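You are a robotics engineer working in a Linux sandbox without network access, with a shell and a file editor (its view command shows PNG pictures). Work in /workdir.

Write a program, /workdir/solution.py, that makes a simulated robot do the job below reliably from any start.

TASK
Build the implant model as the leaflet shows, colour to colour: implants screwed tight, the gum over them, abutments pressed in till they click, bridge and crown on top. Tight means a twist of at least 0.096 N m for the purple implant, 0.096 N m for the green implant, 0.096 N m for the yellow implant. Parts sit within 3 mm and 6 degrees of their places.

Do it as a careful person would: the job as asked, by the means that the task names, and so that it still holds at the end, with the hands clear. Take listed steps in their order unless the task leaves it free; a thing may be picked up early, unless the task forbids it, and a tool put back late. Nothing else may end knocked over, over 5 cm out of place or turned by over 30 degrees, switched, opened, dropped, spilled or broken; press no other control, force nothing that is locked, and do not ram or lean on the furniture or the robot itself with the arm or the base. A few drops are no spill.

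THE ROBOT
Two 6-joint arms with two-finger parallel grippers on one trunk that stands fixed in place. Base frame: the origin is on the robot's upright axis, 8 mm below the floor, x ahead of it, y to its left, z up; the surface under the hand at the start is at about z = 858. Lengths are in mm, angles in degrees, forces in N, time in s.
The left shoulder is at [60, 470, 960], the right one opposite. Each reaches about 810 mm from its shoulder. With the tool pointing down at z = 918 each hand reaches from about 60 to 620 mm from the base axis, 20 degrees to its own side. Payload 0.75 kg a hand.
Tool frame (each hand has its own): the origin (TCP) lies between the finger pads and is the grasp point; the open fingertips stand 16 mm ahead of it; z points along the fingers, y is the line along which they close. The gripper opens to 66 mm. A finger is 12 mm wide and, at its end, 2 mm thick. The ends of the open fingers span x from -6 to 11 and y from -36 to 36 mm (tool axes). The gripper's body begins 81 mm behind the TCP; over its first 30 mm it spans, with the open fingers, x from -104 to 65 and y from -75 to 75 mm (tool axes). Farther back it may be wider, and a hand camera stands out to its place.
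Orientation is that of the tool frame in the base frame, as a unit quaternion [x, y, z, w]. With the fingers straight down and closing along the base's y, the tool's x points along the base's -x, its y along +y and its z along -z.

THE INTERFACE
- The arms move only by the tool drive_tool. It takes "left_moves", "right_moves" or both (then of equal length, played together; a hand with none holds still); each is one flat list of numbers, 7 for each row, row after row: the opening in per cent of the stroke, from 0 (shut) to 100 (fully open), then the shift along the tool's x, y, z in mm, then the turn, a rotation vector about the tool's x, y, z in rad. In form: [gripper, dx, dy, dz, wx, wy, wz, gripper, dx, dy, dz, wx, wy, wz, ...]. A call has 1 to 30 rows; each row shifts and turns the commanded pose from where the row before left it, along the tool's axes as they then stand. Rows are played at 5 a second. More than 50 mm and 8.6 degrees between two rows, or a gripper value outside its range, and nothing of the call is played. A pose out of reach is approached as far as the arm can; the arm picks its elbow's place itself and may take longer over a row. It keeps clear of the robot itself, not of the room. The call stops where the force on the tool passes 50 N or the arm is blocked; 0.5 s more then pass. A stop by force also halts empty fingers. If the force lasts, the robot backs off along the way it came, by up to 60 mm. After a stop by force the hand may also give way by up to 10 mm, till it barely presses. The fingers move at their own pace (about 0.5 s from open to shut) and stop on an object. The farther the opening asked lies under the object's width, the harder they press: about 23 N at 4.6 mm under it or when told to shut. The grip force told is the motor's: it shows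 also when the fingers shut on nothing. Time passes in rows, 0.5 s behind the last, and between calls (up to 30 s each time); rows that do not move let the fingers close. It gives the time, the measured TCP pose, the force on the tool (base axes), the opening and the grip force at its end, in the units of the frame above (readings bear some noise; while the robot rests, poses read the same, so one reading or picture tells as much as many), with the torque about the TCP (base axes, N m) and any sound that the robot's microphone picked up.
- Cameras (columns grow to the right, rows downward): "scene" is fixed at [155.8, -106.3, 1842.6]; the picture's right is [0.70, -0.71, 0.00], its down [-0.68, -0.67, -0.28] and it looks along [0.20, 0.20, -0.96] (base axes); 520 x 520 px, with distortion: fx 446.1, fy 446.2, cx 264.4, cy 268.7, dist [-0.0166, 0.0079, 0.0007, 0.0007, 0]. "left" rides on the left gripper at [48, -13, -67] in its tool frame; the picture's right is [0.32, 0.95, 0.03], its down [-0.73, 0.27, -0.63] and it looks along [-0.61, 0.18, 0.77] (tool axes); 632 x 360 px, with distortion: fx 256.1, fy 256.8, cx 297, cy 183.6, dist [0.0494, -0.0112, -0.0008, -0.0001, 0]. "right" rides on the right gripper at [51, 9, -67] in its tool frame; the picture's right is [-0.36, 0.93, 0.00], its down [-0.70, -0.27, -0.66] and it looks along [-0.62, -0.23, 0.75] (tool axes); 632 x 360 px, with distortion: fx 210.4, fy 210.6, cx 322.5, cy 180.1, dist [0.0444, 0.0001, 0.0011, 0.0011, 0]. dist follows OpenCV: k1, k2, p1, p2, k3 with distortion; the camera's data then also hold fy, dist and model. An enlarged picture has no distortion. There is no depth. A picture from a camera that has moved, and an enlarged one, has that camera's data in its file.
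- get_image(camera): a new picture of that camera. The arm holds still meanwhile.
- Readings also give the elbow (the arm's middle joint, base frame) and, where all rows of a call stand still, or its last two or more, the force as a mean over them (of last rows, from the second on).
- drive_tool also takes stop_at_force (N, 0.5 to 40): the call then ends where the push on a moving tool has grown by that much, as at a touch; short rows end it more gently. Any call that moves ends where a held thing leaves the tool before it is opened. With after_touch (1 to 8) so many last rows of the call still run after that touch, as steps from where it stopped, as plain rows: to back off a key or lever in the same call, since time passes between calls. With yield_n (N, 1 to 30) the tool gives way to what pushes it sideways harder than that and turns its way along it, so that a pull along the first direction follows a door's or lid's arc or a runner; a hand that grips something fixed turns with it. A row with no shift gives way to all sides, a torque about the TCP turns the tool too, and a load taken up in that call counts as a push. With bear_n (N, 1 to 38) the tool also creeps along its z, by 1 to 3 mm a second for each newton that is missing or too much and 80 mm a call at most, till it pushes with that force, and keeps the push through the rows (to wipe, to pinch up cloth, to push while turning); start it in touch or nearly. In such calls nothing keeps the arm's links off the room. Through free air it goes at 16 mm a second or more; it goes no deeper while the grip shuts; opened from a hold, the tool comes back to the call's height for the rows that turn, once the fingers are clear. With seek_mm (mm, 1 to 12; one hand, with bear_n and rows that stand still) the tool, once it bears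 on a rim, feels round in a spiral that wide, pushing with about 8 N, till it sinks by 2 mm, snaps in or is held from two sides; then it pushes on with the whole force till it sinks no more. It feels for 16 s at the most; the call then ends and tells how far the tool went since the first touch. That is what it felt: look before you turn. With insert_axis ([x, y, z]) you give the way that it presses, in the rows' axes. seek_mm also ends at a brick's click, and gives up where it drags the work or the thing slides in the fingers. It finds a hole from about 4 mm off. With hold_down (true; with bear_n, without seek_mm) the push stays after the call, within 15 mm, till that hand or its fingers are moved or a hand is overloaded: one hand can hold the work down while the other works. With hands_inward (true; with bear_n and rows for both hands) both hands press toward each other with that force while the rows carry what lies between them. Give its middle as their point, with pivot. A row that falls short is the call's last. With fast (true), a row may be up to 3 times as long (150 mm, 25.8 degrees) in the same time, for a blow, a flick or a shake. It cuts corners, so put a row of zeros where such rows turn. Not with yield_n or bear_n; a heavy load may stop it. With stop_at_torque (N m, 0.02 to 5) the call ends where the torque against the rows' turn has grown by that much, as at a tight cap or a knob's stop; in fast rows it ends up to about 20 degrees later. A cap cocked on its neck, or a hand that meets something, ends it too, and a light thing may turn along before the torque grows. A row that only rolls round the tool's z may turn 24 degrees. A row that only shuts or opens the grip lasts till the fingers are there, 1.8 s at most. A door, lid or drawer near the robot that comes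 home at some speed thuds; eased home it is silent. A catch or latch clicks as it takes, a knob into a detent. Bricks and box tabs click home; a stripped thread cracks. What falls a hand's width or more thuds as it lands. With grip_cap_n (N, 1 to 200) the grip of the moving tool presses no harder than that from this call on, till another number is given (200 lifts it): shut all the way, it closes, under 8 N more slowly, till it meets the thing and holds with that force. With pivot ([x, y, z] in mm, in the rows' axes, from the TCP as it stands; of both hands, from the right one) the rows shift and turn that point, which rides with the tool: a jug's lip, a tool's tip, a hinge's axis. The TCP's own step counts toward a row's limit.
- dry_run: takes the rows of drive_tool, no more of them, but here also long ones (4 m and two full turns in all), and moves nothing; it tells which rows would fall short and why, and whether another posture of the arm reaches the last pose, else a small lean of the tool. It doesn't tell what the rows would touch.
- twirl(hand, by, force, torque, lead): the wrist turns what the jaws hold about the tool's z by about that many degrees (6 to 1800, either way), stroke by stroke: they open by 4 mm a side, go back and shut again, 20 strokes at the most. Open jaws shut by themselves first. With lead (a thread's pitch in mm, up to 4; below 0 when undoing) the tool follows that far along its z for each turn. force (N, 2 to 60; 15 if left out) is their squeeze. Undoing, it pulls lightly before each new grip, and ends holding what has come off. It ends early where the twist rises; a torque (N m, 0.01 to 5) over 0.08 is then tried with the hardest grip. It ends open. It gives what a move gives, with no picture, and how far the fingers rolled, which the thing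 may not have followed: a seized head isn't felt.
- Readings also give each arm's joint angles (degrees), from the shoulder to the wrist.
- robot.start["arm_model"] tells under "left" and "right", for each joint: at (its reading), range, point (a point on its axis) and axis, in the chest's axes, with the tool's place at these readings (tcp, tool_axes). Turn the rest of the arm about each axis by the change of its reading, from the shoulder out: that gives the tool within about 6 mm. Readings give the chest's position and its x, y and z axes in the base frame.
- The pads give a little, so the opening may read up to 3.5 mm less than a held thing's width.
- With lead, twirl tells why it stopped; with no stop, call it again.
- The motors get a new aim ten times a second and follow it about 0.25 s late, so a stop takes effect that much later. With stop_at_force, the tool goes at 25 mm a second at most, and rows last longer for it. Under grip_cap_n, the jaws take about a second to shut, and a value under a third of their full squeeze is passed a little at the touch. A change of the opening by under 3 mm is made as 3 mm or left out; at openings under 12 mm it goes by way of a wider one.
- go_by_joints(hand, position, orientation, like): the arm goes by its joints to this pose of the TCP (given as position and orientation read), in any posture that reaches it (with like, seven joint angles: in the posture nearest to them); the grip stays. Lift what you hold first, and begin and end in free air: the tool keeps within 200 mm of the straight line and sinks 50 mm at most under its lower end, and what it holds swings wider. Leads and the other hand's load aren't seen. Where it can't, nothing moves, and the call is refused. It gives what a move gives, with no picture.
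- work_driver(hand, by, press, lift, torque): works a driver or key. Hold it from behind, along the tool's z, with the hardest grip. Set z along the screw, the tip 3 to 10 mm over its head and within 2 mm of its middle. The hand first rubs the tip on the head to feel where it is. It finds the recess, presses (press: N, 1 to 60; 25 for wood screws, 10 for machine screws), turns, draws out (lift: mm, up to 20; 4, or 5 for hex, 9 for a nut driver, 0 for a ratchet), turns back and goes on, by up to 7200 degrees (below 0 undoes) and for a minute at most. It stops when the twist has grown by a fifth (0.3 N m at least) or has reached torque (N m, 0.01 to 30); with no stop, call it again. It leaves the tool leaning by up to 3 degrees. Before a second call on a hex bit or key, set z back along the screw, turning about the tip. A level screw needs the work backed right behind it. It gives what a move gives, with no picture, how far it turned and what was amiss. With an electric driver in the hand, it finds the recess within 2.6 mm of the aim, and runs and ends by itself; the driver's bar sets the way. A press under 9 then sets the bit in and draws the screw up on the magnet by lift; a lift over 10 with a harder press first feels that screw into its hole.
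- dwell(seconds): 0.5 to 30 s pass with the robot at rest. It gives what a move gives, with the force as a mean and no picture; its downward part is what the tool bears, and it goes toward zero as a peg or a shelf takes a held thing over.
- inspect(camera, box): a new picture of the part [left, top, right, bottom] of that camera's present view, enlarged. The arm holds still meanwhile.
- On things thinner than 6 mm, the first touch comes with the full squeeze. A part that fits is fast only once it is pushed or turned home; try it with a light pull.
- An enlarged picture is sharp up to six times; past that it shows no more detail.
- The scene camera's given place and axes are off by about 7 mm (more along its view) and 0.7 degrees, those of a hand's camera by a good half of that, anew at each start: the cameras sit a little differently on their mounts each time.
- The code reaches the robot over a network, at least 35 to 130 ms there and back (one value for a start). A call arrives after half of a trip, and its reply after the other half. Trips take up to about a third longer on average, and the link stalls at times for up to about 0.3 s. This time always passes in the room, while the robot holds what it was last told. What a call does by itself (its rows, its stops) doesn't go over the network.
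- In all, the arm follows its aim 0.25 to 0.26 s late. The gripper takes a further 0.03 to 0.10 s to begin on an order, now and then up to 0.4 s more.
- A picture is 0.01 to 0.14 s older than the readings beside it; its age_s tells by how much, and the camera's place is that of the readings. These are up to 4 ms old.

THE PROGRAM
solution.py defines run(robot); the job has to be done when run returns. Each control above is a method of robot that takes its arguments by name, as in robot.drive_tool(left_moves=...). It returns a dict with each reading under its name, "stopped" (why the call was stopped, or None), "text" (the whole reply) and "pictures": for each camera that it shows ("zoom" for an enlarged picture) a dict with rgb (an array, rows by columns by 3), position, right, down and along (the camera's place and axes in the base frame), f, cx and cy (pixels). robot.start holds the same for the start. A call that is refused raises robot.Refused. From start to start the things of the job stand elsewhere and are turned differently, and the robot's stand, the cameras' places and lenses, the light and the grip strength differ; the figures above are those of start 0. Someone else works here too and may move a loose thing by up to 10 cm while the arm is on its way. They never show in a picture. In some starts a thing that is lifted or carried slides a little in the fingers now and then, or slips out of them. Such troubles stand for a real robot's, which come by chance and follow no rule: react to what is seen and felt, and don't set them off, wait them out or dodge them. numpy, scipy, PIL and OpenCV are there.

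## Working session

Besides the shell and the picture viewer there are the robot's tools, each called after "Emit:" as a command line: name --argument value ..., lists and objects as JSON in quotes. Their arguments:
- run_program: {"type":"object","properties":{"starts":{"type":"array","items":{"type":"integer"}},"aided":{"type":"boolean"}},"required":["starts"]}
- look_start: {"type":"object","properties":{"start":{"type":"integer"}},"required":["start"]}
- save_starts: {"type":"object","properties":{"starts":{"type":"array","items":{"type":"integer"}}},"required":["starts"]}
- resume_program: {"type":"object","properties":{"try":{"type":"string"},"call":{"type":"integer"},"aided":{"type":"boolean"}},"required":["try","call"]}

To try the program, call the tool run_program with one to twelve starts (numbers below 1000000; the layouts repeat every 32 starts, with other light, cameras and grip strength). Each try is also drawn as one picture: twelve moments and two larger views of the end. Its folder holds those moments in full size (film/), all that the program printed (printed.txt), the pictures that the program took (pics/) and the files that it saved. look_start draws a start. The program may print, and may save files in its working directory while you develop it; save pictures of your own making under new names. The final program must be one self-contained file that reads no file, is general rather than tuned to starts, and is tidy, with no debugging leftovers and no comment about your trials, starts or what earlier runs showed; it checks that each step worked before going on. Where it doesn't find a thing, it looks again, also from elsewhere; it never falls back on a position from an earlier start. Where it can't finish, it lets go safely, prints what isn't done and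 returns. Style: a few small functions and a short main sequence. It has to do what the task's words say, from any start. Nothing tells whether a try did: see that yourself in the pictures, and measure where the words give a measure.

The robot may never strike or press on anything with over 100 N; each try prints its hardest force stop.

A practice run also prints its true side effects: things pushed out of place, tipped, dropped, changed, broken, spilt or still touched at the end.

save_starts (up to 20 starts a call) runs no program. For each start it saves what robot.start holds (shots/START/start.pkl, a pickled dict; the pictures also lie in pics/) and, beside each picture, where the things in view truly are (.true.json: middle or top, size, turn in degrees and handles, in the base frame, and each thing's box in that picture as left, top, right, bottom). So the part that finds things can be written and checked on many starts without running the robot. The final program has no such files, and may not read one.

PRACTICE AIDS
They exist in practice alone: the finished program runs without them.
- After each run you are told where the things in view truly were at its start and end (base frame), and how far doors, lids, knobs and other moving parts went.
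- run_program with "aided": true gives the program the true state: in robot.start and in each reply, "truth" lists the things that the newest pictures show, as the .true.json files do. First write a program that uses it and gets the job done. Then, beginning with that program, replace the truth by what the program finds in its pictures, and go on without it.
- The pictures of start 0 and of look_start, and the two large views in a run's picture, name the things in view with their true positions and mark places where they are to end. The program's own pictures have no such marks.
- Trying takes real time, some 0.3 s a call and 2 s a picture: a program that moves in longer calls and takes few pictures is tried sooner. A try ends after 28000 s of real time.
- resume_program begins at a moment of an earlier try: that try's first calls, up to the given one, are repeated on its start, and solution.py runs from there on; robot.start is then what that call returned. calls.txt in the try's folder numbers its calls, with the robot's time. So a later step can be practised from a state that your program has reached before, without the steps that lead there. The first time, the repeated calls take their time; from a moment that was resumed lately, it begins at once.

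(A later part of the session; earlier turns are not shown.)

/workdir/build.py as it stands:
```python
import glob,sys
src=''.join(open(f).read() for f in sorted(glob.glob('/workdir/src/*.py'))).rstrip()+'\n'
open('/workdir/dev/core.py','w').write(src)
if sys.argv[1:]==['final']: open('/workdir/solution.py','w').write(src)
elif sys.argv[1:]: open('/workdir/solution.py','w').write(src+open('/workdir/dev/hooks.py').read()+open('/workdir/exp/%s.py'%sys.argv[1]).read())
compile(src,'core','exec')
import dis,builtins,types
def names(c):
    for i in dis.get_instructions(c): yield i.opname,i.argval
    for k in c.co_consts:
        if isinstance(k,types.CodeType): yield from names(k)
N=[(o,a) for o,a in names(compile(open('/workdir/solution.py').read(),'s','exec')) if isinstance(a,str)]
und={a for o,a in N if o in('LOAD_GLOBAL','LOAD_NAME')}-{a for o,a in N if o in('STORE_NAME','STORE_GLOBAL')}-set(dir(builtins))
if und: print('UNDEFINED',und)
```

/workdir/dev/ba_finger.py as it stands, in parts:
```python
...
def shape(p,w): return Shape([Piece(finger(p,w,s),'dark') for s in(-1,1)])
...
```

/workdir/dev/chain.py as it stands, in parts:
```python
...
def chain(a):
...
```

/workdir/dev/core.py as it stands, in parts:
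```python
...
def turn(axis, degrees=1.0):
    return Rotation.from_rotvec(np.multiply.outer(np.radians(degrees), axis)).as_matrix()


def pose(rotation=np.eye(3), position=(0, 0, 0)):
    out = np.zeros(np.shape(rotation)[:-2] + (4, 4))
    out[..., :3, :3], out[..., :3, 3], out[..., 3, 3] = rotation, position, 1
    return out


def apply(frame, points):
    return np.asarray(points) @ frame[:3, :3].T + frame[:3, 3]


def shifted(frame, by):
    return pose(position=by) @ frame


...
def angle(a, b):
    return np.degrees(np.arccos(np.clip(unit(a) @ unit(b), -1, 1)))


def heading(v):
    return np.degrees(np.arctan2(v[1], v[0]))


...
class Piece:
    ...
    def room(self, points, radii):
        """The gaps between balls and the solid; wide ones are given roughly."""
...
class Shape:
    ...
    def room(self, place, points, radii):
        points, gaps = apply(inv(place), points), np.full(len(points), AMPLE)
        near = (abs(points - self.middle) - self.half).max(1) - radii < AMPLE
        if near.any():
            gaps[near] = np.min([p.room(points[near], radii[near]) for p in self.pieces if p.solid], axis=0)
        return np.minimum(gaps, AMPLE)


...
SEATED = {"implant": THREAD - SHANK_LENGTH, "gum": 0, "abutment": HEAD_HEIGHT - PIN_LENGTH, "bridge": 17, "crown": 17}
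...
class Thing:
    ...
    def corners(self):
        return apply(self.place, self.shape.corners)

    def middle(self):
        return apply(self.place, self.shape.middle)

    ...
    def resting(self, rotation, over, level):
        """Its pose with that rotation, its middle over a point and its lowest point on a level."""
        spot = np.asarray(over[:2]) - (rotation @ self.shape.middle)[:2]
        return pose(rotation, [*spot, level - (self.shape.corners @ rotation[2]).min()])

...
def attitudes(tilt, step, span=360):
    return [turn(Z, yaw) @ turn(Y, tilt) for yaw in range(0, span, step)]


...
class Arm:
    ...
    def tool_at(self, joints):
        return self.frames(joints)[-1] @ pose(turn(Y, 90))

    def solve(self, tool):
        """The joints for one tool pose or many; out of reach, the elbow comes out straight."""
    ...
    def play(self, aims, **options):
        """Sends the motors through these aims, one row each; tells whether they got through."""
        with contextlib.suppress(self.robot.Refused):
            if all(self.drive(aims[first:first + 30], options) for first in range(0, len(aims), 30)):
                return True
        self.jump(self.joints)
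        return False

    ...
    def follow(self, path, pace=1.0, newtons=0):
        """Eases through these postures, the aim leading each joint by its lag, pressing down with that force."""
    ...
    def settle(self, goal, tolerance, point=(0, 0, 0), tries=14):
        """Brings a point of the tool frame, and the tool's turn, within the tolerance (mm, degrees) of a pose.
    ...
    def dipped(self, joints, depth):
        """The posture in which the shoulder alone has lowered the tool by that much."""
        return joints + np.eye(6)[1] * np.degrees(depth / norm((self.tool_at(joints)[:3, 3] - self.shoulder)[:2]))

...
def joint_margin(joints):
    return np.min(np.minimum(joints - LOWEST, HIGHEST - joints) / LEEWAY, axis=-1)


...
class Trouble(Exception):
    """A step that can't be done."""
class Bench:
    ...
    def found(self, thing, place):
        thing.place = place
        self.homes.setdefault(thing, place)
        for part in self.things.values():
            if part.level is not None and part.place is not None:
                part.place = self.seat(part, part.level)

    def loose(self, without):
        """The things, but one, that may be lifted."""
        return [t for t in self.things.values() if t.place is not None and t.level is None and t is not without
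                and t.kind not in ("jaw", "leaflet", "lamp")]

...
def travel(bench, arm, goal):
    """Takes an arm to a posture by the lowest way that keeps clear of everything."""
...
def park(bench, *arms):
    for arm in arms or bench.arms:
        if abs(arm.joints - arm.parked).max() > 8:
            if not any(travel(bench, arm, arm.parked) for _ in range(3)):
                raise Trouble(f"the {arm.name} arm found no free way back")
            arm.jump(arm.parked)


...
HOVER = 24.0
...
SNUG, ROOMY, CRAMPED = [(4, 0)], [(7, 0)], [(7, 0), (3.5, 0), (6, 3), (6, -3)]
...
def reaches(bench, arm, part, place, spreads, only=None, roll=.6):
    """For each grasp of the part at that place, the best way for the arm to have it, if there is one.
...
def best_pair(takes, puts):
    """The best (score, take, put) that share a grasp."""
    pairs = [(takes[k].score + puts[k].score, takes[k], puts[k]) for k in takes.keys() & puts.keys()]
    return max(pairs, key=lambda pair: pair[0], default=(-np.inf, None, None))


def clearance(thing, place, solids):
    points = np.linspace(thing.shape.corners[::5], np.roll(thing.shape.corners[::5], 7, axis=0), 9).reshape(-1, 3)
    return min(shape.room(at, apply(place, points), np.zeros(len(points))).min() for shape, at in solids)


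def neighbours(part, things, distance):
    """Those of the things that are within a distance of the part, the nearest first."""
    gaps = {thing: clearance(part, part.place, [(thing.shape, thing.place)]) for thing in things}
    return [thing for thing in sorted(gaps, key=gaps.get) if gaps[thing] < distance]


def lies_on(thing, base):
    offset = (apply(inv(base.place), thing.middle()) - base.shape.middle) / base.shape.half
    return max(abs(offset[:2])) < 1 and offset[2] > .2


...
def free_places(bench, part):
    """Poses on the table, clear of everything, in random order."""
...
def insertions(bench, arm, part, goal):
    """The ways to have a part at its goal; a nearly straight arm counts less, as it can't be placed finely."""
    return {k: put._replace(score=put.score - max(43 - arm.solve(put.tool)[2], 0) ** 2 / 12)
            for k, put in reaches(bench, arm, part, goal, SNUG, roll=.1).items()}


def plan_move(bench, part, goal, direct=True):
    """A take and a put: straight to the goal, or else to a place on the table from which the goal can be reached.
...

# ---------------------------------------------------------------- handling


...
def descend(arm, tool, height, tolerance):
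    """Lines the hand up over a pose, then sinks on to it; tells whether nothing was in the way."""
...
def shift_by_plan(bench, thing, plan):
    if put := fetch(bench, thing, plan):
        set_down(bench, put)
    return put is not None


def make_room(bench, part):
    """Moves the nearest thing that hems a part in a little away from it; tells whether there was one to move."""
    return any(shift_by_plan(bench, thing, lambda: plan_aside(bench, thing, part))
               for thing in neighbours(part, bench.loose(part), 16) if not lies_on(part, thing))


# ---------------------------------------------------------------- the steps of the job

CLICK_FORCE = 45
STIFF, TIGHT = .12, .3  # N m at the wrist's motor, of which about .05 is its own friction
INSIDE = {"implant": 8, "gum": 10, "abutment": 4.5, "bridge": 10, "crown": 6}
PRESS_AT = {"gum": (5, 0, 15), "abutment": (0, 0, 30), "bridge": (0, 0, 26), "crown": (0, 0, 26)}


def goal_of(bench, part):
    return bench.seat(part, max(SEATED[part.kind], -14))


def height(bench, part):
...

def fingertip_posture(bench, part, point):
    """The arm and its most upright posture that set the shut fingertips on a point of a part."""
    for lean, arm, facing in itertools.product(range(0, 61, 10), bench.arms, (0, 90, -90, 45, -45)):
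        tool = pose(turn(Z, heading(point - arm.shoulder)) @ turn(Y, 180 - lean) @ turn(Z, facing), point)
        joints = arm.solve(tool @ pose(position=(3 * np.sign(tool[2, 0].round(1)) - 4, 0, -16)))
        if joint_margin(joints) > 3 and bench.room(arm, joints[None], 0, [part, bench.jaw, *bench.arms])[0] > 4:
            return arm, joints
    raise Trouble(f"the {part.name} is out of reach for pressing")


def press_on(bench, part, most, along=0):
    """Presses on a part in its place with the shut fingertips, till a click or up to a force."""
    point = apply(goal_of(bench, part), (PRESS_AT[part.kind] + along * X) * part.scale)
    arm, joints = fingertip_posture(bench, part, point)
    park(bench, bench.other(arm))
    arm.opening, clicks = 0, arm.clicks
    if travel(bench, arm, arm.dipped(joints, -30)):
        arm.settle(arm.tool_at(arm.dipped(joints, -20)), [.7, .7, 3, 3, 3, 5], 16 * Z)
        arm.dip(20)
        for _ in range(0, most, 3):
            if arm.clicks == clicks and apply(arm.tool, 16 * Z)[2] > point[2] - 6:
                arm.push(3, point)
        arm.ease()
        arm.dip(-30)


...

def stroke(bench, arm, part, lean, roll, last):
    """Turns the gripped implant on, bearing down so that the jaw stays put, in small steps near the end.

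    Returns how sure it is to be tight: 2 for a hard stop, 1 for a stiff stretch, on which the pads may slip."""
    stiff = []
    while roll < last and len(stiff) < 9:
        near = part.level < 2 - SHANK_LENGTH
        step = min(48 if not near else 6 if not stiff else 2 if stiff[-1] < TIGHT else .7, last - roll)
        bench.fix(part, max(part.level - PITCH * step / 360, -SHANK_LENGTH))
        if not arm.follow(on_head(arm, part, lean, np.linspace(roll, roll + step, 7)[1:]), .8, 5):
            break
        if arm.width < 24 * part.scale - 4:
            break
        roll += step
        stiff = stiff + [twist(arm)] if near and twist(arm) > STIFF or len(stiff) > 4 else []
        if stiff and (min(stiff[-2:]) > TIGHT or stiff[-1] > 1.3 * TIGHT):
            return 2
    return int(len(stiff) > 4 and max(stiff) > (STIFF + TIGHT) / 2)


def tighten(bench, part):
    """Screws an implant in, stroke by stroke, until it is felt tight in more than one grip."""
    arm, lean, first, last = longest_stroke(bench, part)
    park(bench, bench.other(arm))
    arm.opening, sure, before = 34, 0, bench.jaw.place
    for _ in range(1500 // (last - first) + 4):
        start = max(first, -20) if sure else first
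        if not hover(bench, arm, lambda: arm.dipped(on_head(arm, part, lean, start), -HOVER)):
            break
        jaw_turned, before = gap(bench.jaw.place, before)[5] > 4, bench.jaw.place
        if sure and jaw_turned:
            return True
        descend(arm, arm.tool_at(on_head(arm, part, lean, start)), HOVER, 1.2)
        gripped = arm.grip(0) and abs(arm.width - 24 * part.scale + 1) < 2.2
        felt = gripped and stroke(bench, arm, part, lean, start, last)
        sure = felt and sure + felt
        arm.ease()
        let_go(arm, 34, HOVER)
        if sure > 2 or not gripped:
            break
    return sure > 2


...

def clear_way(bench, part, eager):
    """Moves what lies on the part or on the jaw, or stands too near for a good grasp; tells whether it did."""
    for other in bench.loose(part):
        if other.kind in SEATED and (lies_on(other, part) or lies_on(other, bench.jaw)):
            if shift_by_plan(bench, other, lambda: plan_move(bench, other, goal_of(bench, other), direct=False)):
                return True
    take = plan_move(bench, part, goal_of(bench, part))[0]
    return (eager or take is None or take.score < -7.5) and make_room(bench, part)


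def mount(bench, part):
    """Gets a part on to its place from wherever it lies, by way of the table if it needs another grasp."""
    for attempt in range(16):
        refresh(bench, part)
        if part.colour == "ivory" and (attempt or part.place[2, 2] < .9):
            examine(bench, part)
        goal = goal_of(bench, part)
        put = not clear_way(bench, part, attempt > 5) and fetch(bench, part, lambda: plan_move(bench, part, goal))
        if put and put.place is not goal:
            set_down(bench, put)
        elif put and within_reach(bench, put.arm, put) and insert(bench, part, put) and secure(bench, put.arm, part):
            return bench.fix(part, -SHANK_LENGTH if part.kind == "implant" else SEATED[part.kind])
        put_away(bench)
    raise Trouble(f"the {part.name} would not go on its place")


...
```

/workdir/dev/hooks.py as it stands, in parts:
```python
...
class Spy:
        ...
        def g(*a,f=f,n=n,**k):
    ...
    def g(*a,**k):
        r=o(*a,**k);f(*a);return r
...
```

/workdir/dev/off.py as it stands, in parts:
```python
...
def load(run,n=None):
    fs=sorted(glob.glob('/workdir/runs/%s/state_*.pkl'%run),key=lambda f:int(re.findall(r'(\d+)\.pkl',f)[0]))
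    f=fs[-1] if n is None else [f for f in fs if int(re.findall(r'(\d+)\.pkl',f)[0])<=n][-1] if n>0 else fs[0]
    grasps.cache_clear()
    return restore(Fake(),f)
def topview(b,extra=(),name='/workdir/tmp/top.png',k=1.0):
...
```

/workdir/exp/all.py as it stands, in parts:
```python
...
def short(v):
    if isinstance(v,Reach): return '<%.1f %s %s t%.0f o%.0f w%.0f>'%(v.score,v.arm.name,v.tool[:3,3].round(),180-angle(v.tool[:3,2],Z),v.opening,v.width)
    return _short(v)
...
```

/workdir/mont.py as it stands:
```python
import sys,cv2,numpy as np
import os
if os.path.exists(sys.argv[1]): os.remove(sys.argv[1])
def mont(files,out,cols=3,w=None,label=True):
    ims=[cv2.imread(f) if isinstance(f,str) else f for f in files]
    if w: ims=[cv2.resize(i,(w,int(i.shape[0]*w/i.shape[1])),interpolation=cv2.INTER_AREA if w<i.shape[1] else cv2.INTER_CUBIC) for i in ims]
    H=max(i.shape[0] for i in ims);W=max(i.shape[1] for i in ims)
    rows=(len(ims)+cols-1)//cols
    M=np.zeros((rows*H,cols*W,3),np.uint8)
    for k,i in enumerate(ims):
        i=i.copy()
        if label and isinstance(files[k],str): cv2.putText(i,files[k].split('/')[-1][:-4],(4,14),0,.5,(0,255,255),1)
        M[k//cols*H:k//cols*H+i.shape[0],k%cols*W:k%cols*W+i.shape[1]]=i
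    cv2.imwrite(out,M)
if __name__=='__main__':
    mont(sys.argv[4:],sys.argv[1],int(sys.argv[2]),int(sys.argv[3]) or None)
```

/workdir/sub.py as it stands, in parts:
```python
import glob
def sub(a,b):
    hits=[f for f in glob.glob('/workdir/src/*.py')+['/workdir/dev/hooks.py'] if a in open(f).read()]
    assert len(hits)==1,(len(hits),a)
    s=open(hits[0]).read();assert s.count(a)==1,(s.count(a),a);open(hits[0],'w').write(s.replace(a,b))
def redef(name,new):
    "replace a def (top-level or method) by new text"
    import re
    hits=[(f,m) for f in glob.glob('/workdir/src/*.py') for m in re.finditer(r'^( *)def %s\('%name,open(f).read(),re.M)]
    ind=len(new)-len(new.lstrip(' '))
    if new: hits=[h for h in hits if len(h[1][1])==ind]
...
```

```bash
cd /workdir; python - <<'EOF'
from sub import *
sub('''def fingertip_posture(bench, part, point):
    """The arm and its most upright posture that set the shut fingertips on a point of a part."""
    for lean, arm, facing in itertools.product(range(0, 61, 10), bench.arms, (0, 90, -90, 45, -45)):
        tool = pose(turn(Z, heading(point - arm.shoulder)) @ turn(Y, 180 - lean) @ turn(Z, facing), point)
        joints = arm.solve(tool @ pose(position=(3 * np.sign(tool[2, 0].round(1)) - 4, 0, -16)))
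        if joint_margin(joints) > 3 and bench.room(arm, joints[None], 0, [part, bench.jaw, *bench.arms])[0] > 4:
            return arm, joints
    raise Trouble(f"the {part.name} is out of reach for pressing")


''','')
sub('''    arm, joints = fingertip_posture(bench, part, point)
''','''    arm, (joints,) = next(fingertip_paths(bench, point[None], part, bench.jaw), (None, [None]))
    if arm is None:
        raise Trouble(f"the {part.name} is out of reach for pressing")
''')
sub('''# ---------------------------------------------------------------- handling
''','''def fingertip_paths(bench, points, *touched):
    """Arms with free postures that lead the shut fingertips through these points, the most upright first."""
    for lean, arm, facing in itertools.product(range(0, 61, 10), bench.arms, (0, 90, -90, 45, -45)):
        tools = pose(position=points) @ pose(turn(Z, heading(points[0] - arm.shoulder)) @ turn(Y, 180 - lean))
        tools = tools @ pose(turn(Z, facing))
        postures = arm.solve(tools @ pose(position=(3 * np.sign(tools[0, 2, 0].round(1)) - 4, 0, -16)))
        if joint_margin(postures).min() > 3 and np.min(bench.room(arm, postures, 0, [*touched, *bench.arms])) > 3:
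            yield arm, postures


def shoves(bench, part):
    """Ways to push a part over the table: how well it could then be grasped, the arm and its postures."""
    solids = bench.solids(part, *bench.arms)
    least = min(clearance(part, part.place, solids), 3) - 2
    for way, far in itertools.product(turn(Z, np.arange(0, 360, 30))[:, :, 0], (35, 70)):
        places = [shifted(part.place, way * far * share) for share in (.3, .6, 1)]
        if min(clearance(part, place, solids) for place in places) < least:
            continue
        if bench.top.room((part.middle() + way * far)[None], np.zeros(1)) > -25:
            continue
        rear = np.r_[part.middle()[:2], bench.table + 8] + way * np.min((part.corners() - part.middle()) @ way)
        for arm, postures in fingertip_paths(bench, rear + np.outer(np.linspace(-16, far, 9), way), part):
            if bench.room(arm, np.linspace(postures[0], arm.dipped(postures[0], -HOVER), 4), 0)[0].min() > 2:
                takes = [take for any_arm in bench.arms
                         for take in reaches(bench, any_arm, part, places[-1], ROOMY).values()]
                yield max((take.score for take in takes), default=-50) - far / 20, arm, postures
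                break


# ---------------------------------------------------------------- handling
''')
sub('''def pose(rotation=np.eye(3), position=(0, 0, 0)):
    out = np.zeros(np.shape(rotation)[:-2] + (4, 4))
''','''def pose(rotation=np.eye(3), position=(0, 0, 0)):
    out = np.zeros((np.shape(rotation)[:-2] or np.shape(position)[:-1]) + (4, 4))
''')
sub('''               for thing in neighbours(part, bench.loose(part), 16) if not lies_on(part, thing))
''','''               for thing in neighbours(part, bench.loose(part), 16) if not lies_on(part, thing))


def shove(bench, part):
    """Pushes a part that can't be grasped where it lies to a better spot; tells whether there was a way to."""
    _, arm, postures = max(shoves(bench, part), key=lambda found: found[0], default=[None] * 3)
    if arm:
        park(bench, bench.other(arm))
        arm.opening, part.missed, above = 0, [], arm.dipped(postures[0], -HOVER)
        if travel(bench, arm, above):
            arm.settle(arm.tool_at(above), [1, 1, 2, 3, 3, 5], 16 * Z)
            arm.follow(postures, .15)
            arm.follow([postures[-2], arm.dipped(postures[-3], -40)], .3)
    return bool(arm)
''')
redef('clear_way','''def clear_way(bench, part, attempt):
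    """Moves what lies on the part or on the jaw, or stands too near for a good grasp, or else the part itself.

    Tells whether it did."""
    for other in bench.loose(part):
        if other.kind in SEATED and (lies_on(other, part) or lies_on(other, bench.jaw)):
            if shift_by_plan(bench, other, lambda: plan_move(bench, other, goal_of(bench, other), direct=False)):
                return True
    take = plan_move(bench, part, goal_of(bench, part))[0]
    if (attempt > 5 or take is None or take.score < -7.5) and make_room(bench, part):
        return True
    return attempt > 1 and (take is None or len(part.missed) > 3) and shove(bench, part)
''')
sub('clear_way(bench, part, attempt > 5)','clear_way(bench, part, attempt)')
sub('''def stroke(bench, arm, part, lean, roll, last):''','''def stroke(bench, arm, part, lean, roll, last, bearing):''')
sub('''np.linspace(roll, roll + step, 7)[1:]), .8, 5):''','''np.linspace(roll, roll + step, 7)[1:]), .8, bearing):''')
sub('''    arm.opening, sure, before = 34, 0, bench.jaw.place
''','''    arm.opening, sure, before, bearing = 34, 0, bench.jaw.place, 5
''')
sub('''            return True
        descend(arm, arm.tool_at(on_head''','''            return True
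        bearing = 11 if jaw_turned else bearing
        descend(arm, arm.tool_at(on_head''')
sub('stroke(bench, arm, part, lean, start, last)','stroke(bench, arm, part, lean, start, last, bearing)')
EOF
python build.py all; cat dev/off.py; ls runs/052_start200/*.pkl runs/048_start176/*.pkl runs/031_start3/*.pkl | xargs -n1 basename | tr '\n' ' '; ls exp; grep -n "Stopped" runs/0[345]*/out.txt | cut -c1-150
```

```text
"offline: restore a snapshot.  usage: from off import *; b=load('024_start7',79)"
import glob,re
src=open('/workdir/dev/core.py').read()+open('/workdir/dev/hooks.py').read()
exec(src,globals())
Thing.fit=_fit
class Fake: T={}
def load(run,n=None):
    fs=sorted(glob.glob('/workdir/runs/%s/state_*.pkl'%run),key=lambda f:int(re.findall(r'(\d+)\.pkl',f)[0]))
    f=fs[-1] if n is None else [f for f in fs if int(re.findall(r'(\d+)\.pkl',f)[0])<=n][-1] if n>0 else fs[0]
    grasps.cache_clear()
    return restore(Fake(),f)
def topview(b,extra=(),name='/workdir/tmp/top.png',k=1.0):
    im=np.full((int(560*k),int(1200*k),3),255,np.uint8)
    P=lambda p:np.int32(np.c_[(650-p[:,1])*k,(780-p[:,0])*k])
    C=dict(yellow=(0,200,230),purple=(200,0,160),green=(0,160,0),pink=(150,150,255),wood=(80,140,190),ivory=(190,190,190),dark=(40,40,40),bone=(170,210,220),paper=(230,230,230))
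    cv2.polylines(im,[cv2.convexHull(P(b.top.corners))],True,(255,200,200))
    for t in b.things.values():
        if t.place is not None:
            for p in sorted(t.shape.pieces,key=lambda p:p.middle[2]):
                h=cv2.convexHull(P(apply(t.place,p.corners)))
                if p.colour in C: cv2.fillConvexPoly(im,h,C[p.colour])
                cv2.polylines(im,[h],True,(0,0,0))
    for p in P(np.reshape(extra,(-1,3))): cv2.circle(im,tuple(map(int,p)),2,(0,0,255),-1)
    cv2.imwrite(name,im)
import json
def view_of(run,b,n,cam):
    "the view that call n (an inspect) gave"
    R='/workdir/runs/'+run
    calls=[int(l.split()[0]) for l in open(R+'/calls.txt') if 'inspect' in l]
    f=sorted(glob.glob(R+'/pics/*_zoom.png'),key=lambda f:int(f.split('/')[-1].split('_')[0]))[calls.index(n)]
    d=json.load(open(f[:-3]+'json'));d['rgb']=cv2.imread(f)[:,:,::-1]
    c=b.scene if cam=='scene' else b.arms[cam=='right'].camera
    T=np.eye(4)
    if c.arm:
        l=[l for l in open(R+'/moves.txt') if int(l.split()[0])<n and l.split()[3]==cam[0]][-1]
        T=c.arm.tool_at(np.array(re.findall(r'\[([^\]]*)\]',l)[1].split(),float)*c.arm.signs+c.arm.offsets)
        c.arm.joints=c.arm.solve(T);c.arm.tool=T
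    return View(d,T@c.mount,np.median(c.whites,axis=0))
state_1030.pkl state_1072.pkl state_1116.pkl state_1158.pkl state_1200.pkl state_1244.pkl state_1287.pkl state_1330.pkl state_1381.pkl state_1435.pkl state_1538.pkl state_1604.pkl state_1648.pkl state_245.pkl state_403.pkl state_542.pkl state_634.pkl state_679.pkl state_721.pkl state_764.pkl state_812.pkl state_855.pkl state_897.pkl state_93.pkl state_940.pkl state_983.pkl state_1004.pkl state_1013.pkl state_1018.pkl state_1023.pkl state_1028.pkl state_113.pkl state_264.pkl state_476.pkl state_619.pkl state_651.pkl state_683.pkl state_710.pkl state_737.pkl state_760.pkl state_792.pkl state_808.pkl state_843.pkl state_866.pkl state_941.pkl state_964.pkl state_969.pkl state_974.pkl state_979.pkl state_984.pkl state_989.pkl state_994.pkl state_999.pkl state_1018.pkl state_1042.pkl state_1072.pkl state_1102.pkl state_1132.pkl state_1162.pkl state_1190.pkl state_1220.pkl state_1250.pkl state_1280.pkl state_1310.pkl state_1340.pkl state_1370.pkl state_1400.pkl state_1430.pkl state_1460.pkl state_357.pkl state_593.pkl state_805.pkl state_81.pkl state_830.pkl state_854.pkl state_888.pkl state_905.pkl state_926.pkl state_961.pkl state_977.pkl ab.py
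all.py
chaos.py
chaos_tail.py
imp.py
prep.py
strip.py
t.py
tw.py
runs/030_start21/out.txt:219:Stopped: the bridge was not found. Not done: bridge, crown.
runs/030_start3/out.txt:186:Stopped: the yellow abutment would not go on its place. Not done: yellow abutment, purple abutment, green abutment, bridge
runs/032_start38/out.txt:89:Stopped: the bridge would not go on its place. Not done: bridge, crown.
runs/034_start32/out.txt:213:Stopped: the yellow abutment was not found. Not done: yellow abutment, purple abutment, green abutment, bridge, crown.
runs/041_start104/out.txt:27:Stopped: test. Not done: yellow implant, purple implant, green implant, gum, yellow abutment, purple abutment, green abut
runs/041_start109/out.txt:36:Stopped: the jaw model was not seen well enough. Not done: yellow implant, purple implant, green implant, gum, yellow abu
runs/041_start97/out.txt:41:Stopped: test. Not done: yellow implant, purple implant, green implant, gum, yellow abutment, purple abutment, green abutm
runs/043_start105/out.txt:13:Stopped: test. Not done: bridge, crown.
runs/044_start66/out.txt:45:Stopped: test. Not done: bridge, crown.
runs/045_start66/out.txt:63:Stopped: test. Not done: bridge, crown.
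runs/046_start144/out.txt:2:Stopped: row 1 steps farther than a row can; nothing moved. Not done: yellow implant, purple implant, green implant, gum, 
runs/048_start176/out.txt:303:Stopped: the crown would not go on its place. Not done: crown.
runs/052_start200/out.txt:276:Stopped: the bridge would not go on its place. Not done: bridge, crown.
```

```bash
cd /workdir/dev; python -u - <<'EOF'
from off import *
import time
for run,n,name in (('052_start200',1102,'bridge'),('048_start176',None,'crown'),('031_start3',None,'yellow abutment'),('032_start38',None,'bridge')):
    try: b=load(run,n)
    except Exception as e: print(run,e);continue
    p=b.things[name];t=time.time();print(run,short(p.place),p.level,len(p.missed));p.missed=[]
    print(' takes now',[max((r.score for r in reaches(b,a,p,p.place,CRAMPED).values()),default=None) for a in b.arms])
    S=sorted(shoves(b,p),key=lambda s:-s[0]);pts=[]
    for s,a,q in S[:6]:
        T=a.tool_at(q);tip=T[:,:3,3]+16*T[:,:3,2];print('  ',round(s,1),a.name,tip[0],tip[-1],'lean',round(180-angle(T[0,:3,2],Z)))
        if not pts: pts=list(tip)
    print(len(S),time.time()-t);topview(b,pts,'/workdir/tmp/top_%s.png'%run,.65)
EOF
cd ..; python mont.py tmp/m.png 2 780 tmp/top_0*.png
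```

```text
052_start200 [610.7 -50.1 840.5] t0.6/-168 h124.1 None 0
 takes now [None, None]
   -7.8 right [ 615.7 -120.3  853.7] [615.7 -69.3 853.7] lean 30
   -8.7 right [580.5 -94.9 850.2] [606.  -50.7 850.2] lean 30
   -10.0 right [ 652.1 -122.   850.2] [626.6 -77.9 850.2] lean 30
3 0.7583093643188477
048_start176 [378.9 252.9 868.8] t91.0/-58 h32.3 None 0
 takes now [np.float64(-3.7583563602985226), None]
   -7.1 left [355.7 237.3 855.3] [406.7 237.3 855.3] lean 0
   -7.1 left [361.6 220.6 855.3] [405.8 246.1 855.3] lean 0
   -7.1 left [373.  207.2 855.3] [398.5 251.4 855.3] lean 0
   -7.1 left [419.6 254.4 855.3] [375.4 228.9 855.3] lean 0
   -7.1 left [407.9 267.6 855.3] [382.4 223.4 855.3] lean 0
   -7.1 left [390.7 273.1 855.3] [390.7 222.1 855.3] lean 0
15 1.6335630416870117
031_start3 [459.  -71.2 868.1] t103.0/77 h-110.8 None 1
 takes now [np.float64(-24.568834847049768), np.float64(-31.185149330088958)]
0 1.674217939376831
032_start38 [480.4 104.7 882.5] t179.2/96 h11.7 None 0
 takes now [np.float64(-2.369764709438807), np.float64(-18.4436733547496)]
   -2.1 left [510.1  57.6 854.7] [484.6 101.8 854.7] lean 10
   -4.1 left [485.3  56.1 854.7] [485.3 107.1 854.7] lean 10
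   -4.1 left [545.3  66.1 855.8] [501.2  91.6 855.8] lean 20
   -4.1 left [420.   66.3 855.9] [464.2  91.8 855.9] lean 30
   -5.7 left [458.9 144.9 853.5] [484.4 100.8 853.5] lean 0
   -5.8 left [485.3  56.1 854.7] [485.3 142.1 854.7] lean 10
8 2.55051326751709
```

View /workdir/tmp/m.png

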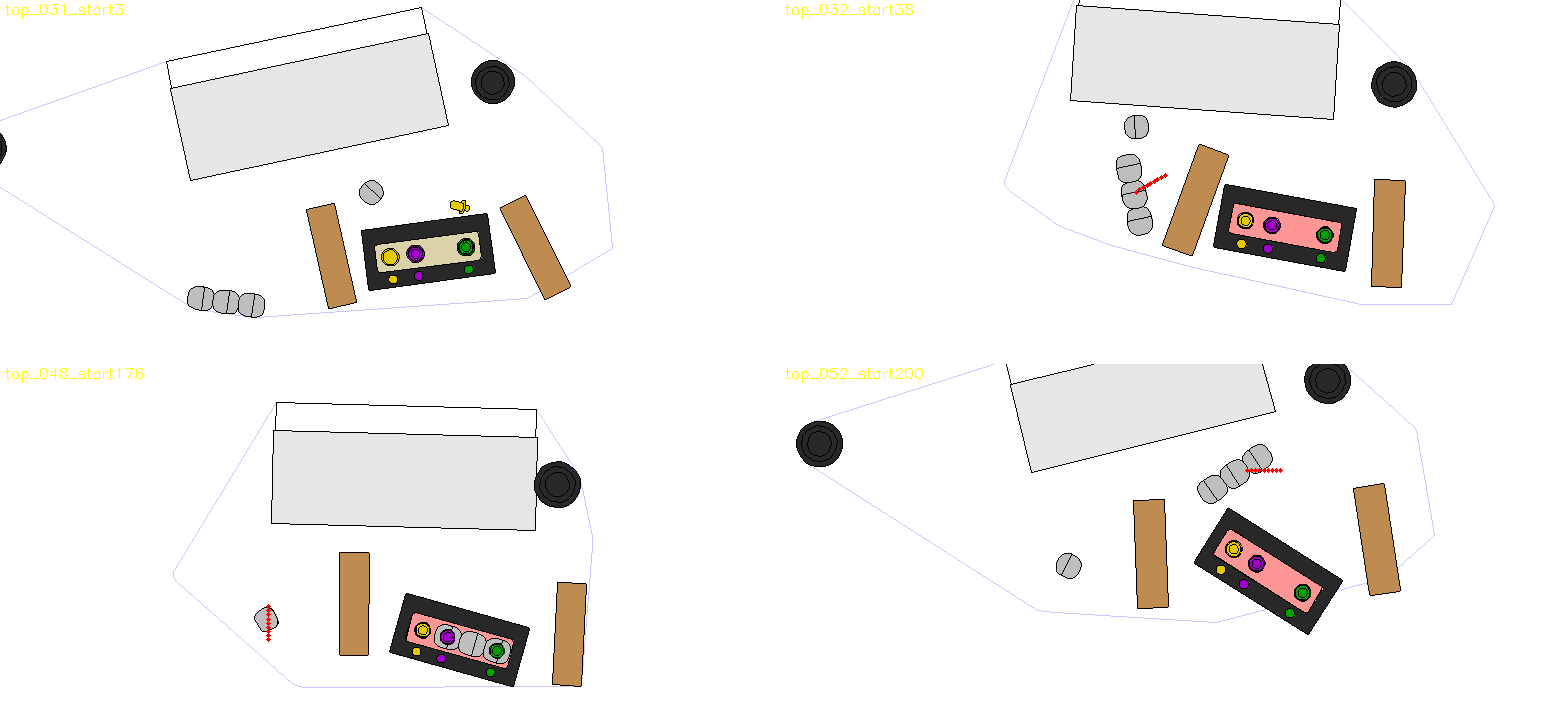

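```bash
cd /workdir; python - <<'EOF'
from sub import *
redef('fingertip_paths','''def fingertip_paths(bench, points, distance, *touched):
    """Arms and postures, the most upright first, that lead the shut fingertips through these points.

    They keep that distance from all but the touched things."""
    for lean, arm, facing in itertools.product(range(0, 61, 10), bench.arms, (0, 90, -90, 45, -45)):
        tools = pose(turn(Z, heading(points[0] - arm.shoulder)) @ turn(Y, 180 - lean) @ turn(Z, facing), points)
        postures = arm.solve(tools @ pose(position=(3 * np.sign(tools[0, 2, 0].round(1)) - 4, 0, -16)))
        if joint_margin(postures).min() > 3 and np.min(bench.room(arm, postures, 0, [*touched, *bench.arms])) > distance:
            yield arm, postures
'''.replace('''        if joint_margin(postures).min() > 3 and np.min(bench.room(arm, postures, 0, [*touched, *bench.arms])) > distance:
            yield arm, postures
''','''        if joint_margin(postures).min() > 3:
            if np.min(bench.room(arm, postures, 0, [*touched, *bench.arms])) > distance:
                yield arm, postures
'''))
redef('shoves','''def shoves(bench, part):
    """Ways to push a part along or across its length: how well it could then be grasped, the arm and its postures."""
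    solids, along = bench.solids(part, *bench.arms), heading(part.place[:, 2 if part.round else 0])
    least = min(clearance(part, part.place, solids), 3) - 3
    for side, aslant, far in itertools.product(range(0, 360, 90), (0, -10, 10, -20, 20), (35, 70)):
        way = turn(Z, along + side + aslant)[:, 0]
        places = [shifted(part.place, way * far * share) for share in (.3, .6, 1)]
        on_table = bench.top.room((part.middle() + way * far)[None], np.zeros(1)) < -25
        if not on_table or min(clearance(part, place, solids) for place in places) < least:
            continue
        rear = np.r_[part.middle()[:2], bench.table + 8] + way * np.min((part.corners() - part.middle()) @ way)
        for arm, postures in fingertip_paths(bench, rear + np.outer(np.linspace(-16, far, 9), way), 1, part):
            if bench.room(arm, np.linspace(postures[0], arm.dipped(postures[0], -HOVER), 4), 0)[0].min() > 2:
                takes = [reaches(bench, either, part, places[-1], ROOMY).values() for either in bench.arms]
                best = max((take.score for take in itertools.chain(*takes)), default=-50)
                yield best - far / 20 - abs(aslant) / 10, arm, postures
                break
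''')
sub('fingertip_paths(bench, point[None], part, bench.jaw)','fingertip_paths(bench, point[None], 4, part, bench.jaw)')
EOF
python build.py all; cd dev; python -u - <<'EOF'
from off import *
import time
for run,n,name in (('052_start200',1102,'bridge'),('031_start3',None,'yellow abutment')):
    b=load(run,n)
    p=b.things[name];t=time.time();print(run,short(p.place),p.level,len(p.missed));p.missed=[]
    S=sorted(shoves(b,p),key=lambda s:-s[0]);pts=[]
    for s,a,q in S[:6]:
        T=a.tool_at(q);tip=T[:,:3,3]+16*T[:,:3,2];print('  ',round(s,1),a.name,tip[0],tip[-1],'lean',round(180-angle(T[0,:3,2],Z)))
    print(len(S),time.time()-t)
# how often would a displaced part have no grasp, and is there a shove then?
rng=np.random.default_rng(1)
for run in ('052_start232','052_start210','052_start205'):
    b=load(run,0);stat={}
    for name in ('gum','bridge','crown','green implant','yellow abutment'):
        p=b.things[name];home=p.place;n=none=ok=0
        if home is None: continue
        while n<40:
            place=p.resting(turn(Z,rng.uniform(0,360))@p.attitudes[0],b.jaw.place[:3,3]+rng.uniform([-100,-330,0],[200,400,0]),b.table)
            if b.top.room(apply(place,p.shape.middle)[None],np.zeros(1))>-20 or clearance(p,place,b.solids(p,*b.arms))<4: continue
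            n+=1;p.place=place
            if not any(reaches(b,a,p,place,CRAMPED) for a in b.arms):
                none+=1;S=list(shoves(b,p));ok+=bool(S) and max(s[0] for s in S)>-40
        p.place=home;stat[name]=(none,ok)
    print(run,stat)
EOF
```

```text
052_start200 [610.7 -50.1 840.5] t0.6/-168 h124.1 None 0
   -10.5 right [ 647.9 -119.   853.7] [627.1 -72.5 853.7] lean 30
   -10.7 right [ 656.8 -119.   850.2] [628.3 -76.7 850.2] lean 30
   -10.7 right [ 634.6 -122.3  853.7] [622.2 -72.8 853.7] lean 30
   -11.0 right [578.3 -88.1 850.2] [608.2 -46.8 850.2] lean 30
   -14.4 right [ 670.  -104.   854.7] [634.5 -67.4 854.7] lean 40
5 0.9360737800598145
031_start3 [459.  -71.2 868.1] t103.0/77 h-110.8 None 1
   -4.2 right [457.7 -85.2 863.6] [460.5 -34.3 863.6] lean 10
   -11.5 right [463.  -84.8 863.6] [456.9 -34.2 863.6] lean 10
2 1.6462490558624268
052_start232 {'gum': (17, np.int64(2)), 'bridge': (3, np.int64(1)), 'crown': (3, 0), 'green implant': (6, 0), 'yellow abutment': (3, 0)}
052_start210 {'gum': (3, np.int64(3)), 'bridge': (0, 0), 'crown': (0, 0), 'green implant': (0, 0), 'yellow abutment': (0, 0)}
052_start205 {'gum': (1, np.int64(1)), 'bridge': (0, 0), 'crown': (0, 0), 'green implant': (0, 0), 'yellow abutment': (0, 0)}
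```

```bash
cd /workdir; python build.py all; cat >> solution.py <<'EOF'

_run2=run
def run(robot):
    global RESUME
    RESUME='/workdir/runs/052_start200/state_%d.pkl'%(357 if robot.start['clock']<1000 else 1102)
    _run2(robot)
EOF
sed -n '357p;1102p' runs/052_start200/calls.txt
```

```text
357 502.7 s inspect
1102 1764.0 s inspect
```

Emit:
resume_program --try "052_start200" --call 1102 --aided true

```text
start 200: the program ran to its end; ended at 3545 s after 615 calls; force stops 0; side effects: none; picture: runs/053_start200/film.png
truly, at the start (base frame, mm): gum mask middle [597.0, -315.0, 849.0], turned -170.0 degrees; single crown middle [467.0, 213.0, 858.0], turned -25.0 degrees; dental bridge middle [561.0, 291.0, 858.0], turned -71.0 degrees; purple implant middle [405.0, 240.0, 852.0], turned 163.0 degrees; green implant middle [403.0, -22.0, 852.0], turned -138.0 degrees; yellow implant middle [425.0, -81.0, 851.0], turned -24.0 degrees; green abutment middle [634.0, -250.0, 851.0], turned -130.0 degrees; yellow abutment middle [635.0, -55.0, 851.0], turned 73.0 degrees; purple abutment middle [468.0, -210.0, 851.0], turned -156.0 degrees; jawbone model middle [498.0, -85.0, 870.0], turned -84.0 degrees; implant stand middle [486.0, 84.0, 859.0], turned -87.0 degrees; abutment stand middle [534.0, -248.0, 851.0], turned -82.0 degrees
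truly, at the end (base frame, mm): gum mask middle [463.0, -97.0, 906.0], turned -122.0 degrees; single crown middle [473.0, 224.0, 858.0], turned -25.0 degrees; dental bridge middle [610.0, 6.0, 858.0], turned -43.0 degrees; purple implant middle [474.0, -79.0, 890.0], turned -19.0 degrees; green implant middle [430.0, -150.0, 890.0], turned -7.0 degrees; yellow implant middle [496.0, -43.0, 890.0], turned -16.0 degrees; green abutment middle [430.0, -150.0, 919.0], turned 118.0 degrees; yellow abutment middle [496.0, -43.0, 919.0], turned -2.0 degrees; purple abutment middle [474.0, -79.0, 919.0], turned 143.0 degrees; jawbone model middle [463.0, -97.0, 870.0], turned -121.0 degrees
truly, parts that move: end lamp swivel turns from -70 (shut) to 70 (open) degrees: 0 at the start, 0 to 0 on the way, 0 at the end; end lamp lower arm turns from -30 (shut) to 30 (open) degrees: 0 at the start, 0 to 0 on the way, 0 at the end; teaching lamp swivel turns from -70 (shut) to 70 (open) degrees: -0 at the start, -0 to -0 on the way, -0 at the end; syringe screw plunger turns from 0 (shut) to 360 (open) degrees: 0 at the start, 0 to 0 on the way, 0 at the end; syringe screw plunger turns from 0 (shut) to 360 (open) degrees: 0 at the start, 0 to 0 on the way, 0 at the end; syringe screw plunger turns from 0 (shut) to 360 (open) degrees: 0 at the start, 0 to 0 on the way, 0 at the end; syringe screw plunger turns from 0 (shut) to 360 (open) degrees: 0 at the start, 0 to 0 on the way, 0 at the end
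VERDICT 2 False
```

Emit:
resume_program --try "052_start200" --call 357 --aided true

```text
start 200: the program ran to its end; ended at 1822 s after 785 calls; force stops 0; side effects: none; picture: runs/054_start200/film.png
truly, at the start (base frame, mm): gum mask middle [597.0, -315.0, 849.0], turned -170.0 degrees; single crown middle [467.0, 213.0, 858.0], turned -25.0 degrees; dental bridge middle [561.0, 291.0, 858.0], turned -71.0 degrees; purple implant middle [405.0, 240.0, 852.0], turned 163.0 degrees; green implant middle [403.0, -22.0, 852.0], turned -138.0 degrees; yellow implant middle [425.0, -81.0, 851.0], turned -24.0 degrees; green abutment middle [634.0, -250.0, 851.0], turned -130.0 degrees; yellow abutment middle [635.0, -55.0, 851.0], turned 73.0 degrees; purple abutment middle [468.0, -210.0, 851.0], turned -156.0 degrees; jawbone model middle [498.0, -85.0, 870.0], turned -84.0 degrees; implant stand middle [486.0, 84.0, 859.0], turned -87.0 degrees; abutment stand middle [534.0, -248.0, 851.0], turned -82.0 degrees
truly, at the end (base frame, mm): gum mask middle [464.0, -100.0, 906.0], turned -134.0 degrees; single crown middle [507.0, -54.0, 932.0], turned 47.0 degrees; dental bridge middle [450.0, -116.0, 932.0], turned -133.0 degrees; purple implant middle [478.0, -85.0, 890.0], turned -81.0 degrees; green implant middle [421.0, -146.0, 890.0], turned 13.0 degrees; yellow abutment middle [507.0, -54.0, 919.0], turned 44.0 degrees; jawbone model middle [464.0, -100.0, 870.0], turned -133.0 degrees
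truly, parts that move: end lamp swivel turns from -70 (shut) to 70 (open) degrees: 0 at the start, 0 to 0 on the way, 0 at the end; end lamp lower arm turns from -30 (shut) to 30 (open) degrees: 0 at the start, 0 to 0 on the way, 0 at the end; teaching lamp swivel turns from -70 (shut) to 70 (open) degrees: -0 at the start, -0 to -0 on the way, -0 at the end; syringe screw plunger turns from 0 (shut) to 360 (open) degrees: 0 at the start, 0 to 0 on the way, 0 at the end; syringe screw plunger turns from 0 (shut) to 360 (open) degrees: 0 at the start, 0 to 0 on the way, 0 at the end
VERDICT OK False
```

```bash
cd /workdir; grep -E "tw |longest" runs/054_start200/out.txt | cut -c1-200; grep -E "plan|Stopped|RAISED|Trace" runs/053_start200/out.txt | cut -c1-200 | awk 'NR%2==0' | head -24
```

```text
  [383 540s] longest_stroke(purple implant) -> (right 0 -160 160)
   tw 5 7 11 6 11 15 13 19 14 20 21 19 3 13 -> 0 level -30.0 z 36 w 22.8 jaw [ 470.6 -106.5] -96.8
  [552 785s] longest_stroke(purple implant) -> (right 0 -160 160)
   tw 21 24 42 -> 2 level -30.0 z 41 w 22.8 jaw [ 461.6 -105.1] -123.0
   tw 25 49 -> 2 level -30.0 z 40 w 22.4 jaw [ 461.6 -105.4] -123.2
  [608 871s] longest_stroke(green implant) -> (right 0 -160 160)
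   tw 6 9 4 13 11 25 15 22 17 23 19 22 19 23 -> 1 level -30.0 z 37 w 22.8 jaw [ 458.  -104.8] -129.6
   tw 31 -> 2 level -30.0 z 40 w 22.4 jaw [ 459.2 -105.7] -131.5
  [1105] plan [610.7 -50.1 840.5] t0.6/-168 h124.1 (None None) stage 0.2s
  [1135] plan [611.9 -51.9 841.4] t0.9/-163 h126.9 (None None) stage 0.2s
  [1138] plan [611.3 -50.4 840.7] t0.9/-161 h124.4 (None None) stage 0.2s
  [1202] plan [601.1 -22.2 840.7] t2.3/35 h-50.2 (<-10.5 left [571.  15. 860.] t30 o52 w38> <-4.9 left [558. 209. 862.] t30 o52 w38>) stage 2.9s
  [1204] plan [601.7 -21.6 841.1] t2.2/32 h-50.4 (<-16.5 left [574.  18. 860.] t40 o50 w38> <-7.5 left [595.  20. 861.] t40 o52 w38>) stage 3.1s
  [1242] plan [597.1 -21.3 841.5] t1.0/47 h122.9 (<-7.7 left [571.  19. 860.] t40 o52 w38> <-7.5 left [595.  20. 861.] t40 o52 w38>) stage 3.6s
  [1282] plan [613.9 -22.5 841.6] t1.6/41 h116.4 (<-8.3 left [593.  21. 860.] t40 o52 w38> <-8.2 left [540. 193. 861.] t40 o52 w38>) stage 2.8s
  [1284] plan [614.4 -21.7 841.8] t1.5/31 h116.6 (<-6.0 left [593.  22. 860.] t40 o52 w38> <-8.2 left [540. 193. 861.] t40 o52 w38>) stage 2.7s
  [1320] plan [606.5 -22.1 841.1] t0.5/41 h122.3 (<-3.9 left [581.  19. 859.] t40 o52 w38> <-8.2 left [540. 193. 861.] t40 o52 w38>) stage 3.0s
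  [1363] plan [576.7 164.1 840.8] t0.4/-135 h139.8 (<1.6 left [577. 163. 863.] t20 o52 w38> <1.6 left [576. 152. 865.] t20 o52 w38>) stage 5.9s
  [1406] plan [574.1 154.5 840.7] t1.9/-118 h143.9 (<1.4 left [575. 153. 863.] t20 o52 w38> <-0.4 left [545. 153. 865.] t20 o52 w38>) stage 7.6s
 [1448 2748s] plan_aside(crown bridge) -> (<2.0 left [473. 208. 863.] t0 o51 w37> <-0.0 left [480. 221. 863.] t0 o45 w37>)
  [1489] plan [544.1 151.7 840.7] t3.4/72 h168.2 (<1.5 left [547. 153. 863.] t10 o52 w38> <1.9 left [544. 154. 865.] t10 o52 w38>) stage 6.6s
  [1529] plan [540.3 154.5 840.5] t2.7/85 h-1.7 (<1.6 left [543. 156. 863.] t10 o52 w38> <-0.1 left [475. 149. 865.] t10 o52 w38>) stage 11.0s
  [1573] plan [475.9 149.5 840.7] t0.3/-58 h15.7 (<1.5 left [474. 149. 863.] t10 o52 w38> <-0.1 left [533. 150. 865.] t10 o52 w38>) stage 8.1s
  [1616] plan [528.9 150.8 840.6] t0.4/-90 h-4.8 (<1.9 left [531. 151. 863.] t10 o52 w38> <1.9 left [520. 157. 865.] t10 o52 w38>) stage 10.6s
  [1659] plan [517.3 156.9 840.5] t0.1/-71 h-7.8 (<1.9 left [520. 157. 863.] t10 o52 w38> <1.9 left [507. 152. 865.] t10 o52 w38>) stage 11.3s
  [1701] plan [505.7 151.2 840.8] t2.0/79 h167.7 (<-3.1 left [465. 161. 864.] t30 o52 w38> <-6.9 left [582.  29. 865.] t30 o52 w38>) stage 9.5s
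Stopped: the bridge would not go on its place. Not done: bridge, crown.
  V purple implant [-0.1  0.2 -0.5] 0 102.0
```

```bash
cd /workdir; python - <<'EOF'
from sub import *
sub('''def stroke(bench, arm, part, lean, roll, last, bearing):''','''def stroke(bench, arm, part, lean, roll, last):''')
sub('''np.linspace(roll, roll + step, 7)[1:]), .8, bearing):''','''np.linspace(roll, roll + step, 7)[1:]), .8, 5):''')
sub('''    arm.opening, sure, before, bearing = 34, 0, bench.jaw.place, 5
''','''    arm.opening, sure, before = 34, 0, bench.jaw.place
''')
sub('''        bearing = 11 if jaw_turned else bearing
''','')
sub('stroke(bench, arm, part, lean, start, last, bearing)','stroke(bench, arm, part, lean, start, last)')
EOF
python build.py all; grep -E "plan|mount" runs/054_start200/out.txt | tail -9 | cut -c1-190; cd dev; python -u - <<'EOF'
from off import *
import time
b=load('053_start200',1363);p=b.things['bridge'];goal=goal_of(b,p)
puts={a:insertions(b,a,p,goal) for a in b.arms};print({a.name:len(v) for a,v in puts.items()})
takes={a:reaches(b,a,p,p.place,CRAMPED) for a in b.arms}
t=time.time();P=list(free_places(b,p));print(len(P),time.time()-t)
solids=b.solids(p,*b.arms);good=[]
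for x in range(340,660,20):
  for y in range(-200,200,20):
    if b.top.room(np.array([[x,y,900.]]),np.zeros(1))>10: continue
    for yaw in range(0,180,15):
        place=p.resting(turn(Z,yaw),[x,y],b.table)
        c=clearance(p,place,solids)
        if c<6: continue
        there={a:reaches(b,a,p,place,ROOMY,{*takes[a],*puts[a]},.24) for a in b.arms}
        on=max(best_pair(there[a],puts[a])[0] for a in b.arms);s=max(best_pair(takes[a],there[a])[0] for a in b.arms)
        if on+s>-1e3: good.append((round(on+s/2,1),x,y,yaw,round(c),b.top.room(np.array([[x,y,900.]]),np.zeros(1))[0].round()))
print(len(good));print(np.array(sorted(good)[::-1][:25]));topview(b,[(g[1],g[2],0) for g in good],k=.8)
EOF
```

```text
  [1031] plan [469.4 209.6 840.8] t0.3/97 h-25.5 (<1.9 left [473. 208. 862.] t10 o51 w37> <-0.2 left [413.   3. 863.] t10 o51 w37>) stage 1.3s
  [1074] plan [419.4  -2.9 843.3] t1.0/-128 h-16.9 (<-1.1 right [420.  -4. 866.] t20 o51 w37> <-0.9 right [508. -59. 940.] t20 o45 w37>) GOAL 0.7s
  [1076] plan [449.9  18.9 841.3] t0.1/109 h159.7 (<-9.0 right [447.  21. 864.] t20 o49 w37> <-4.0 right [ 536. -193.  865.] t20 o51 w37>) stage 1.3s
  [1078] plan [451.1  18.7 840.4] t0.1/145 h162.1 (<-7.8 right [449.  21. 863.] t20 o49 w37> <-6.0 right [ 567. -173.  865.] t20 o51 w37>) stage 1.2s
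  [1116] plan [ 564.1 -177.9  842.3] t1.2/-112 h84.4 (<-0.5 right [ 564. -177.  865.] t21 o51 w37> <-0.9 right [508. -59. 940.] t20 o45 w37>) GOAL 0.4s
  [1118] plan [ 563.5 -175.9  840.8] t1.2/-110 h85.1 (<1.5 right [ 563. -175.  864.] t21 o51 w37> <-0.9 right [508. -59. 940.] t20 o45 w37>) GOAL 0.4s
  V yellow implant [ 0.   0.1 -0.5] 0 105.0
  V purple implant [ 0.5  0.  -0.5] 0 52.0
  V green implant [-0.  -0.1 -0.5] 0 146.0
{'left': 0, 'right': 90}
155 0.4235248565673828
49
[[ -0.5 380.  -20.  105.   10.    2. ]
 [ -0.5 380.  -20.   90.   18.    2. ]
 [ -0.5 380.  -20.   75.   14.    2. ]
 [ -0.5 380.  -20.   60.   15.    2. ]
 [ -0.5 380.  -40.   90.    8.    7. ]
 [ -0.5 380.  -40.   75.   19.    7. ]
 [ -0.7 400.    0.   15.    6.  -17. ]
 [ -0.7 400.  -20.   75.   10.  -18. ]
 [ -0.7 380.    0.  120.   15.    3. ]
 [ -0.7 380.    0.  105.   19.    3. ]
 [ -0.7 380.    0.   90.    8.    3. ]
 [ -0.7 380.    0.   15.   23.    3. ]
 [ -0.7 380.    0.    0.   16.    3. ]
 [ -0.8 380.  -20.   15.   13.    2. ]
 [ -0.9 380.    0.  165.   12.    3. ]
 [ -1.  380.    0.   30.   11.    3. ]
 [ -1.  380.  -40.   60.   25.    7. ]
 [ -1.2 400.  -20.   60.   15.  -18. ]
 [ -1.2 380.    0.  135.   12.    3. ]
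 [ -1.2 380.  -20.   45.   22.    2. ]
 [ -1.4 400.    0.   30.   11.  -17. ]
 [ -1.4 380.    0.  150.   11.    3. ]
 [ -1.5 380.   20.    0.   14.    4. ]
 [ -1.8 380.   20.  105.   16.    4. ]
 [ -2.1 380.   20.  165.   21.    4. ]]
```

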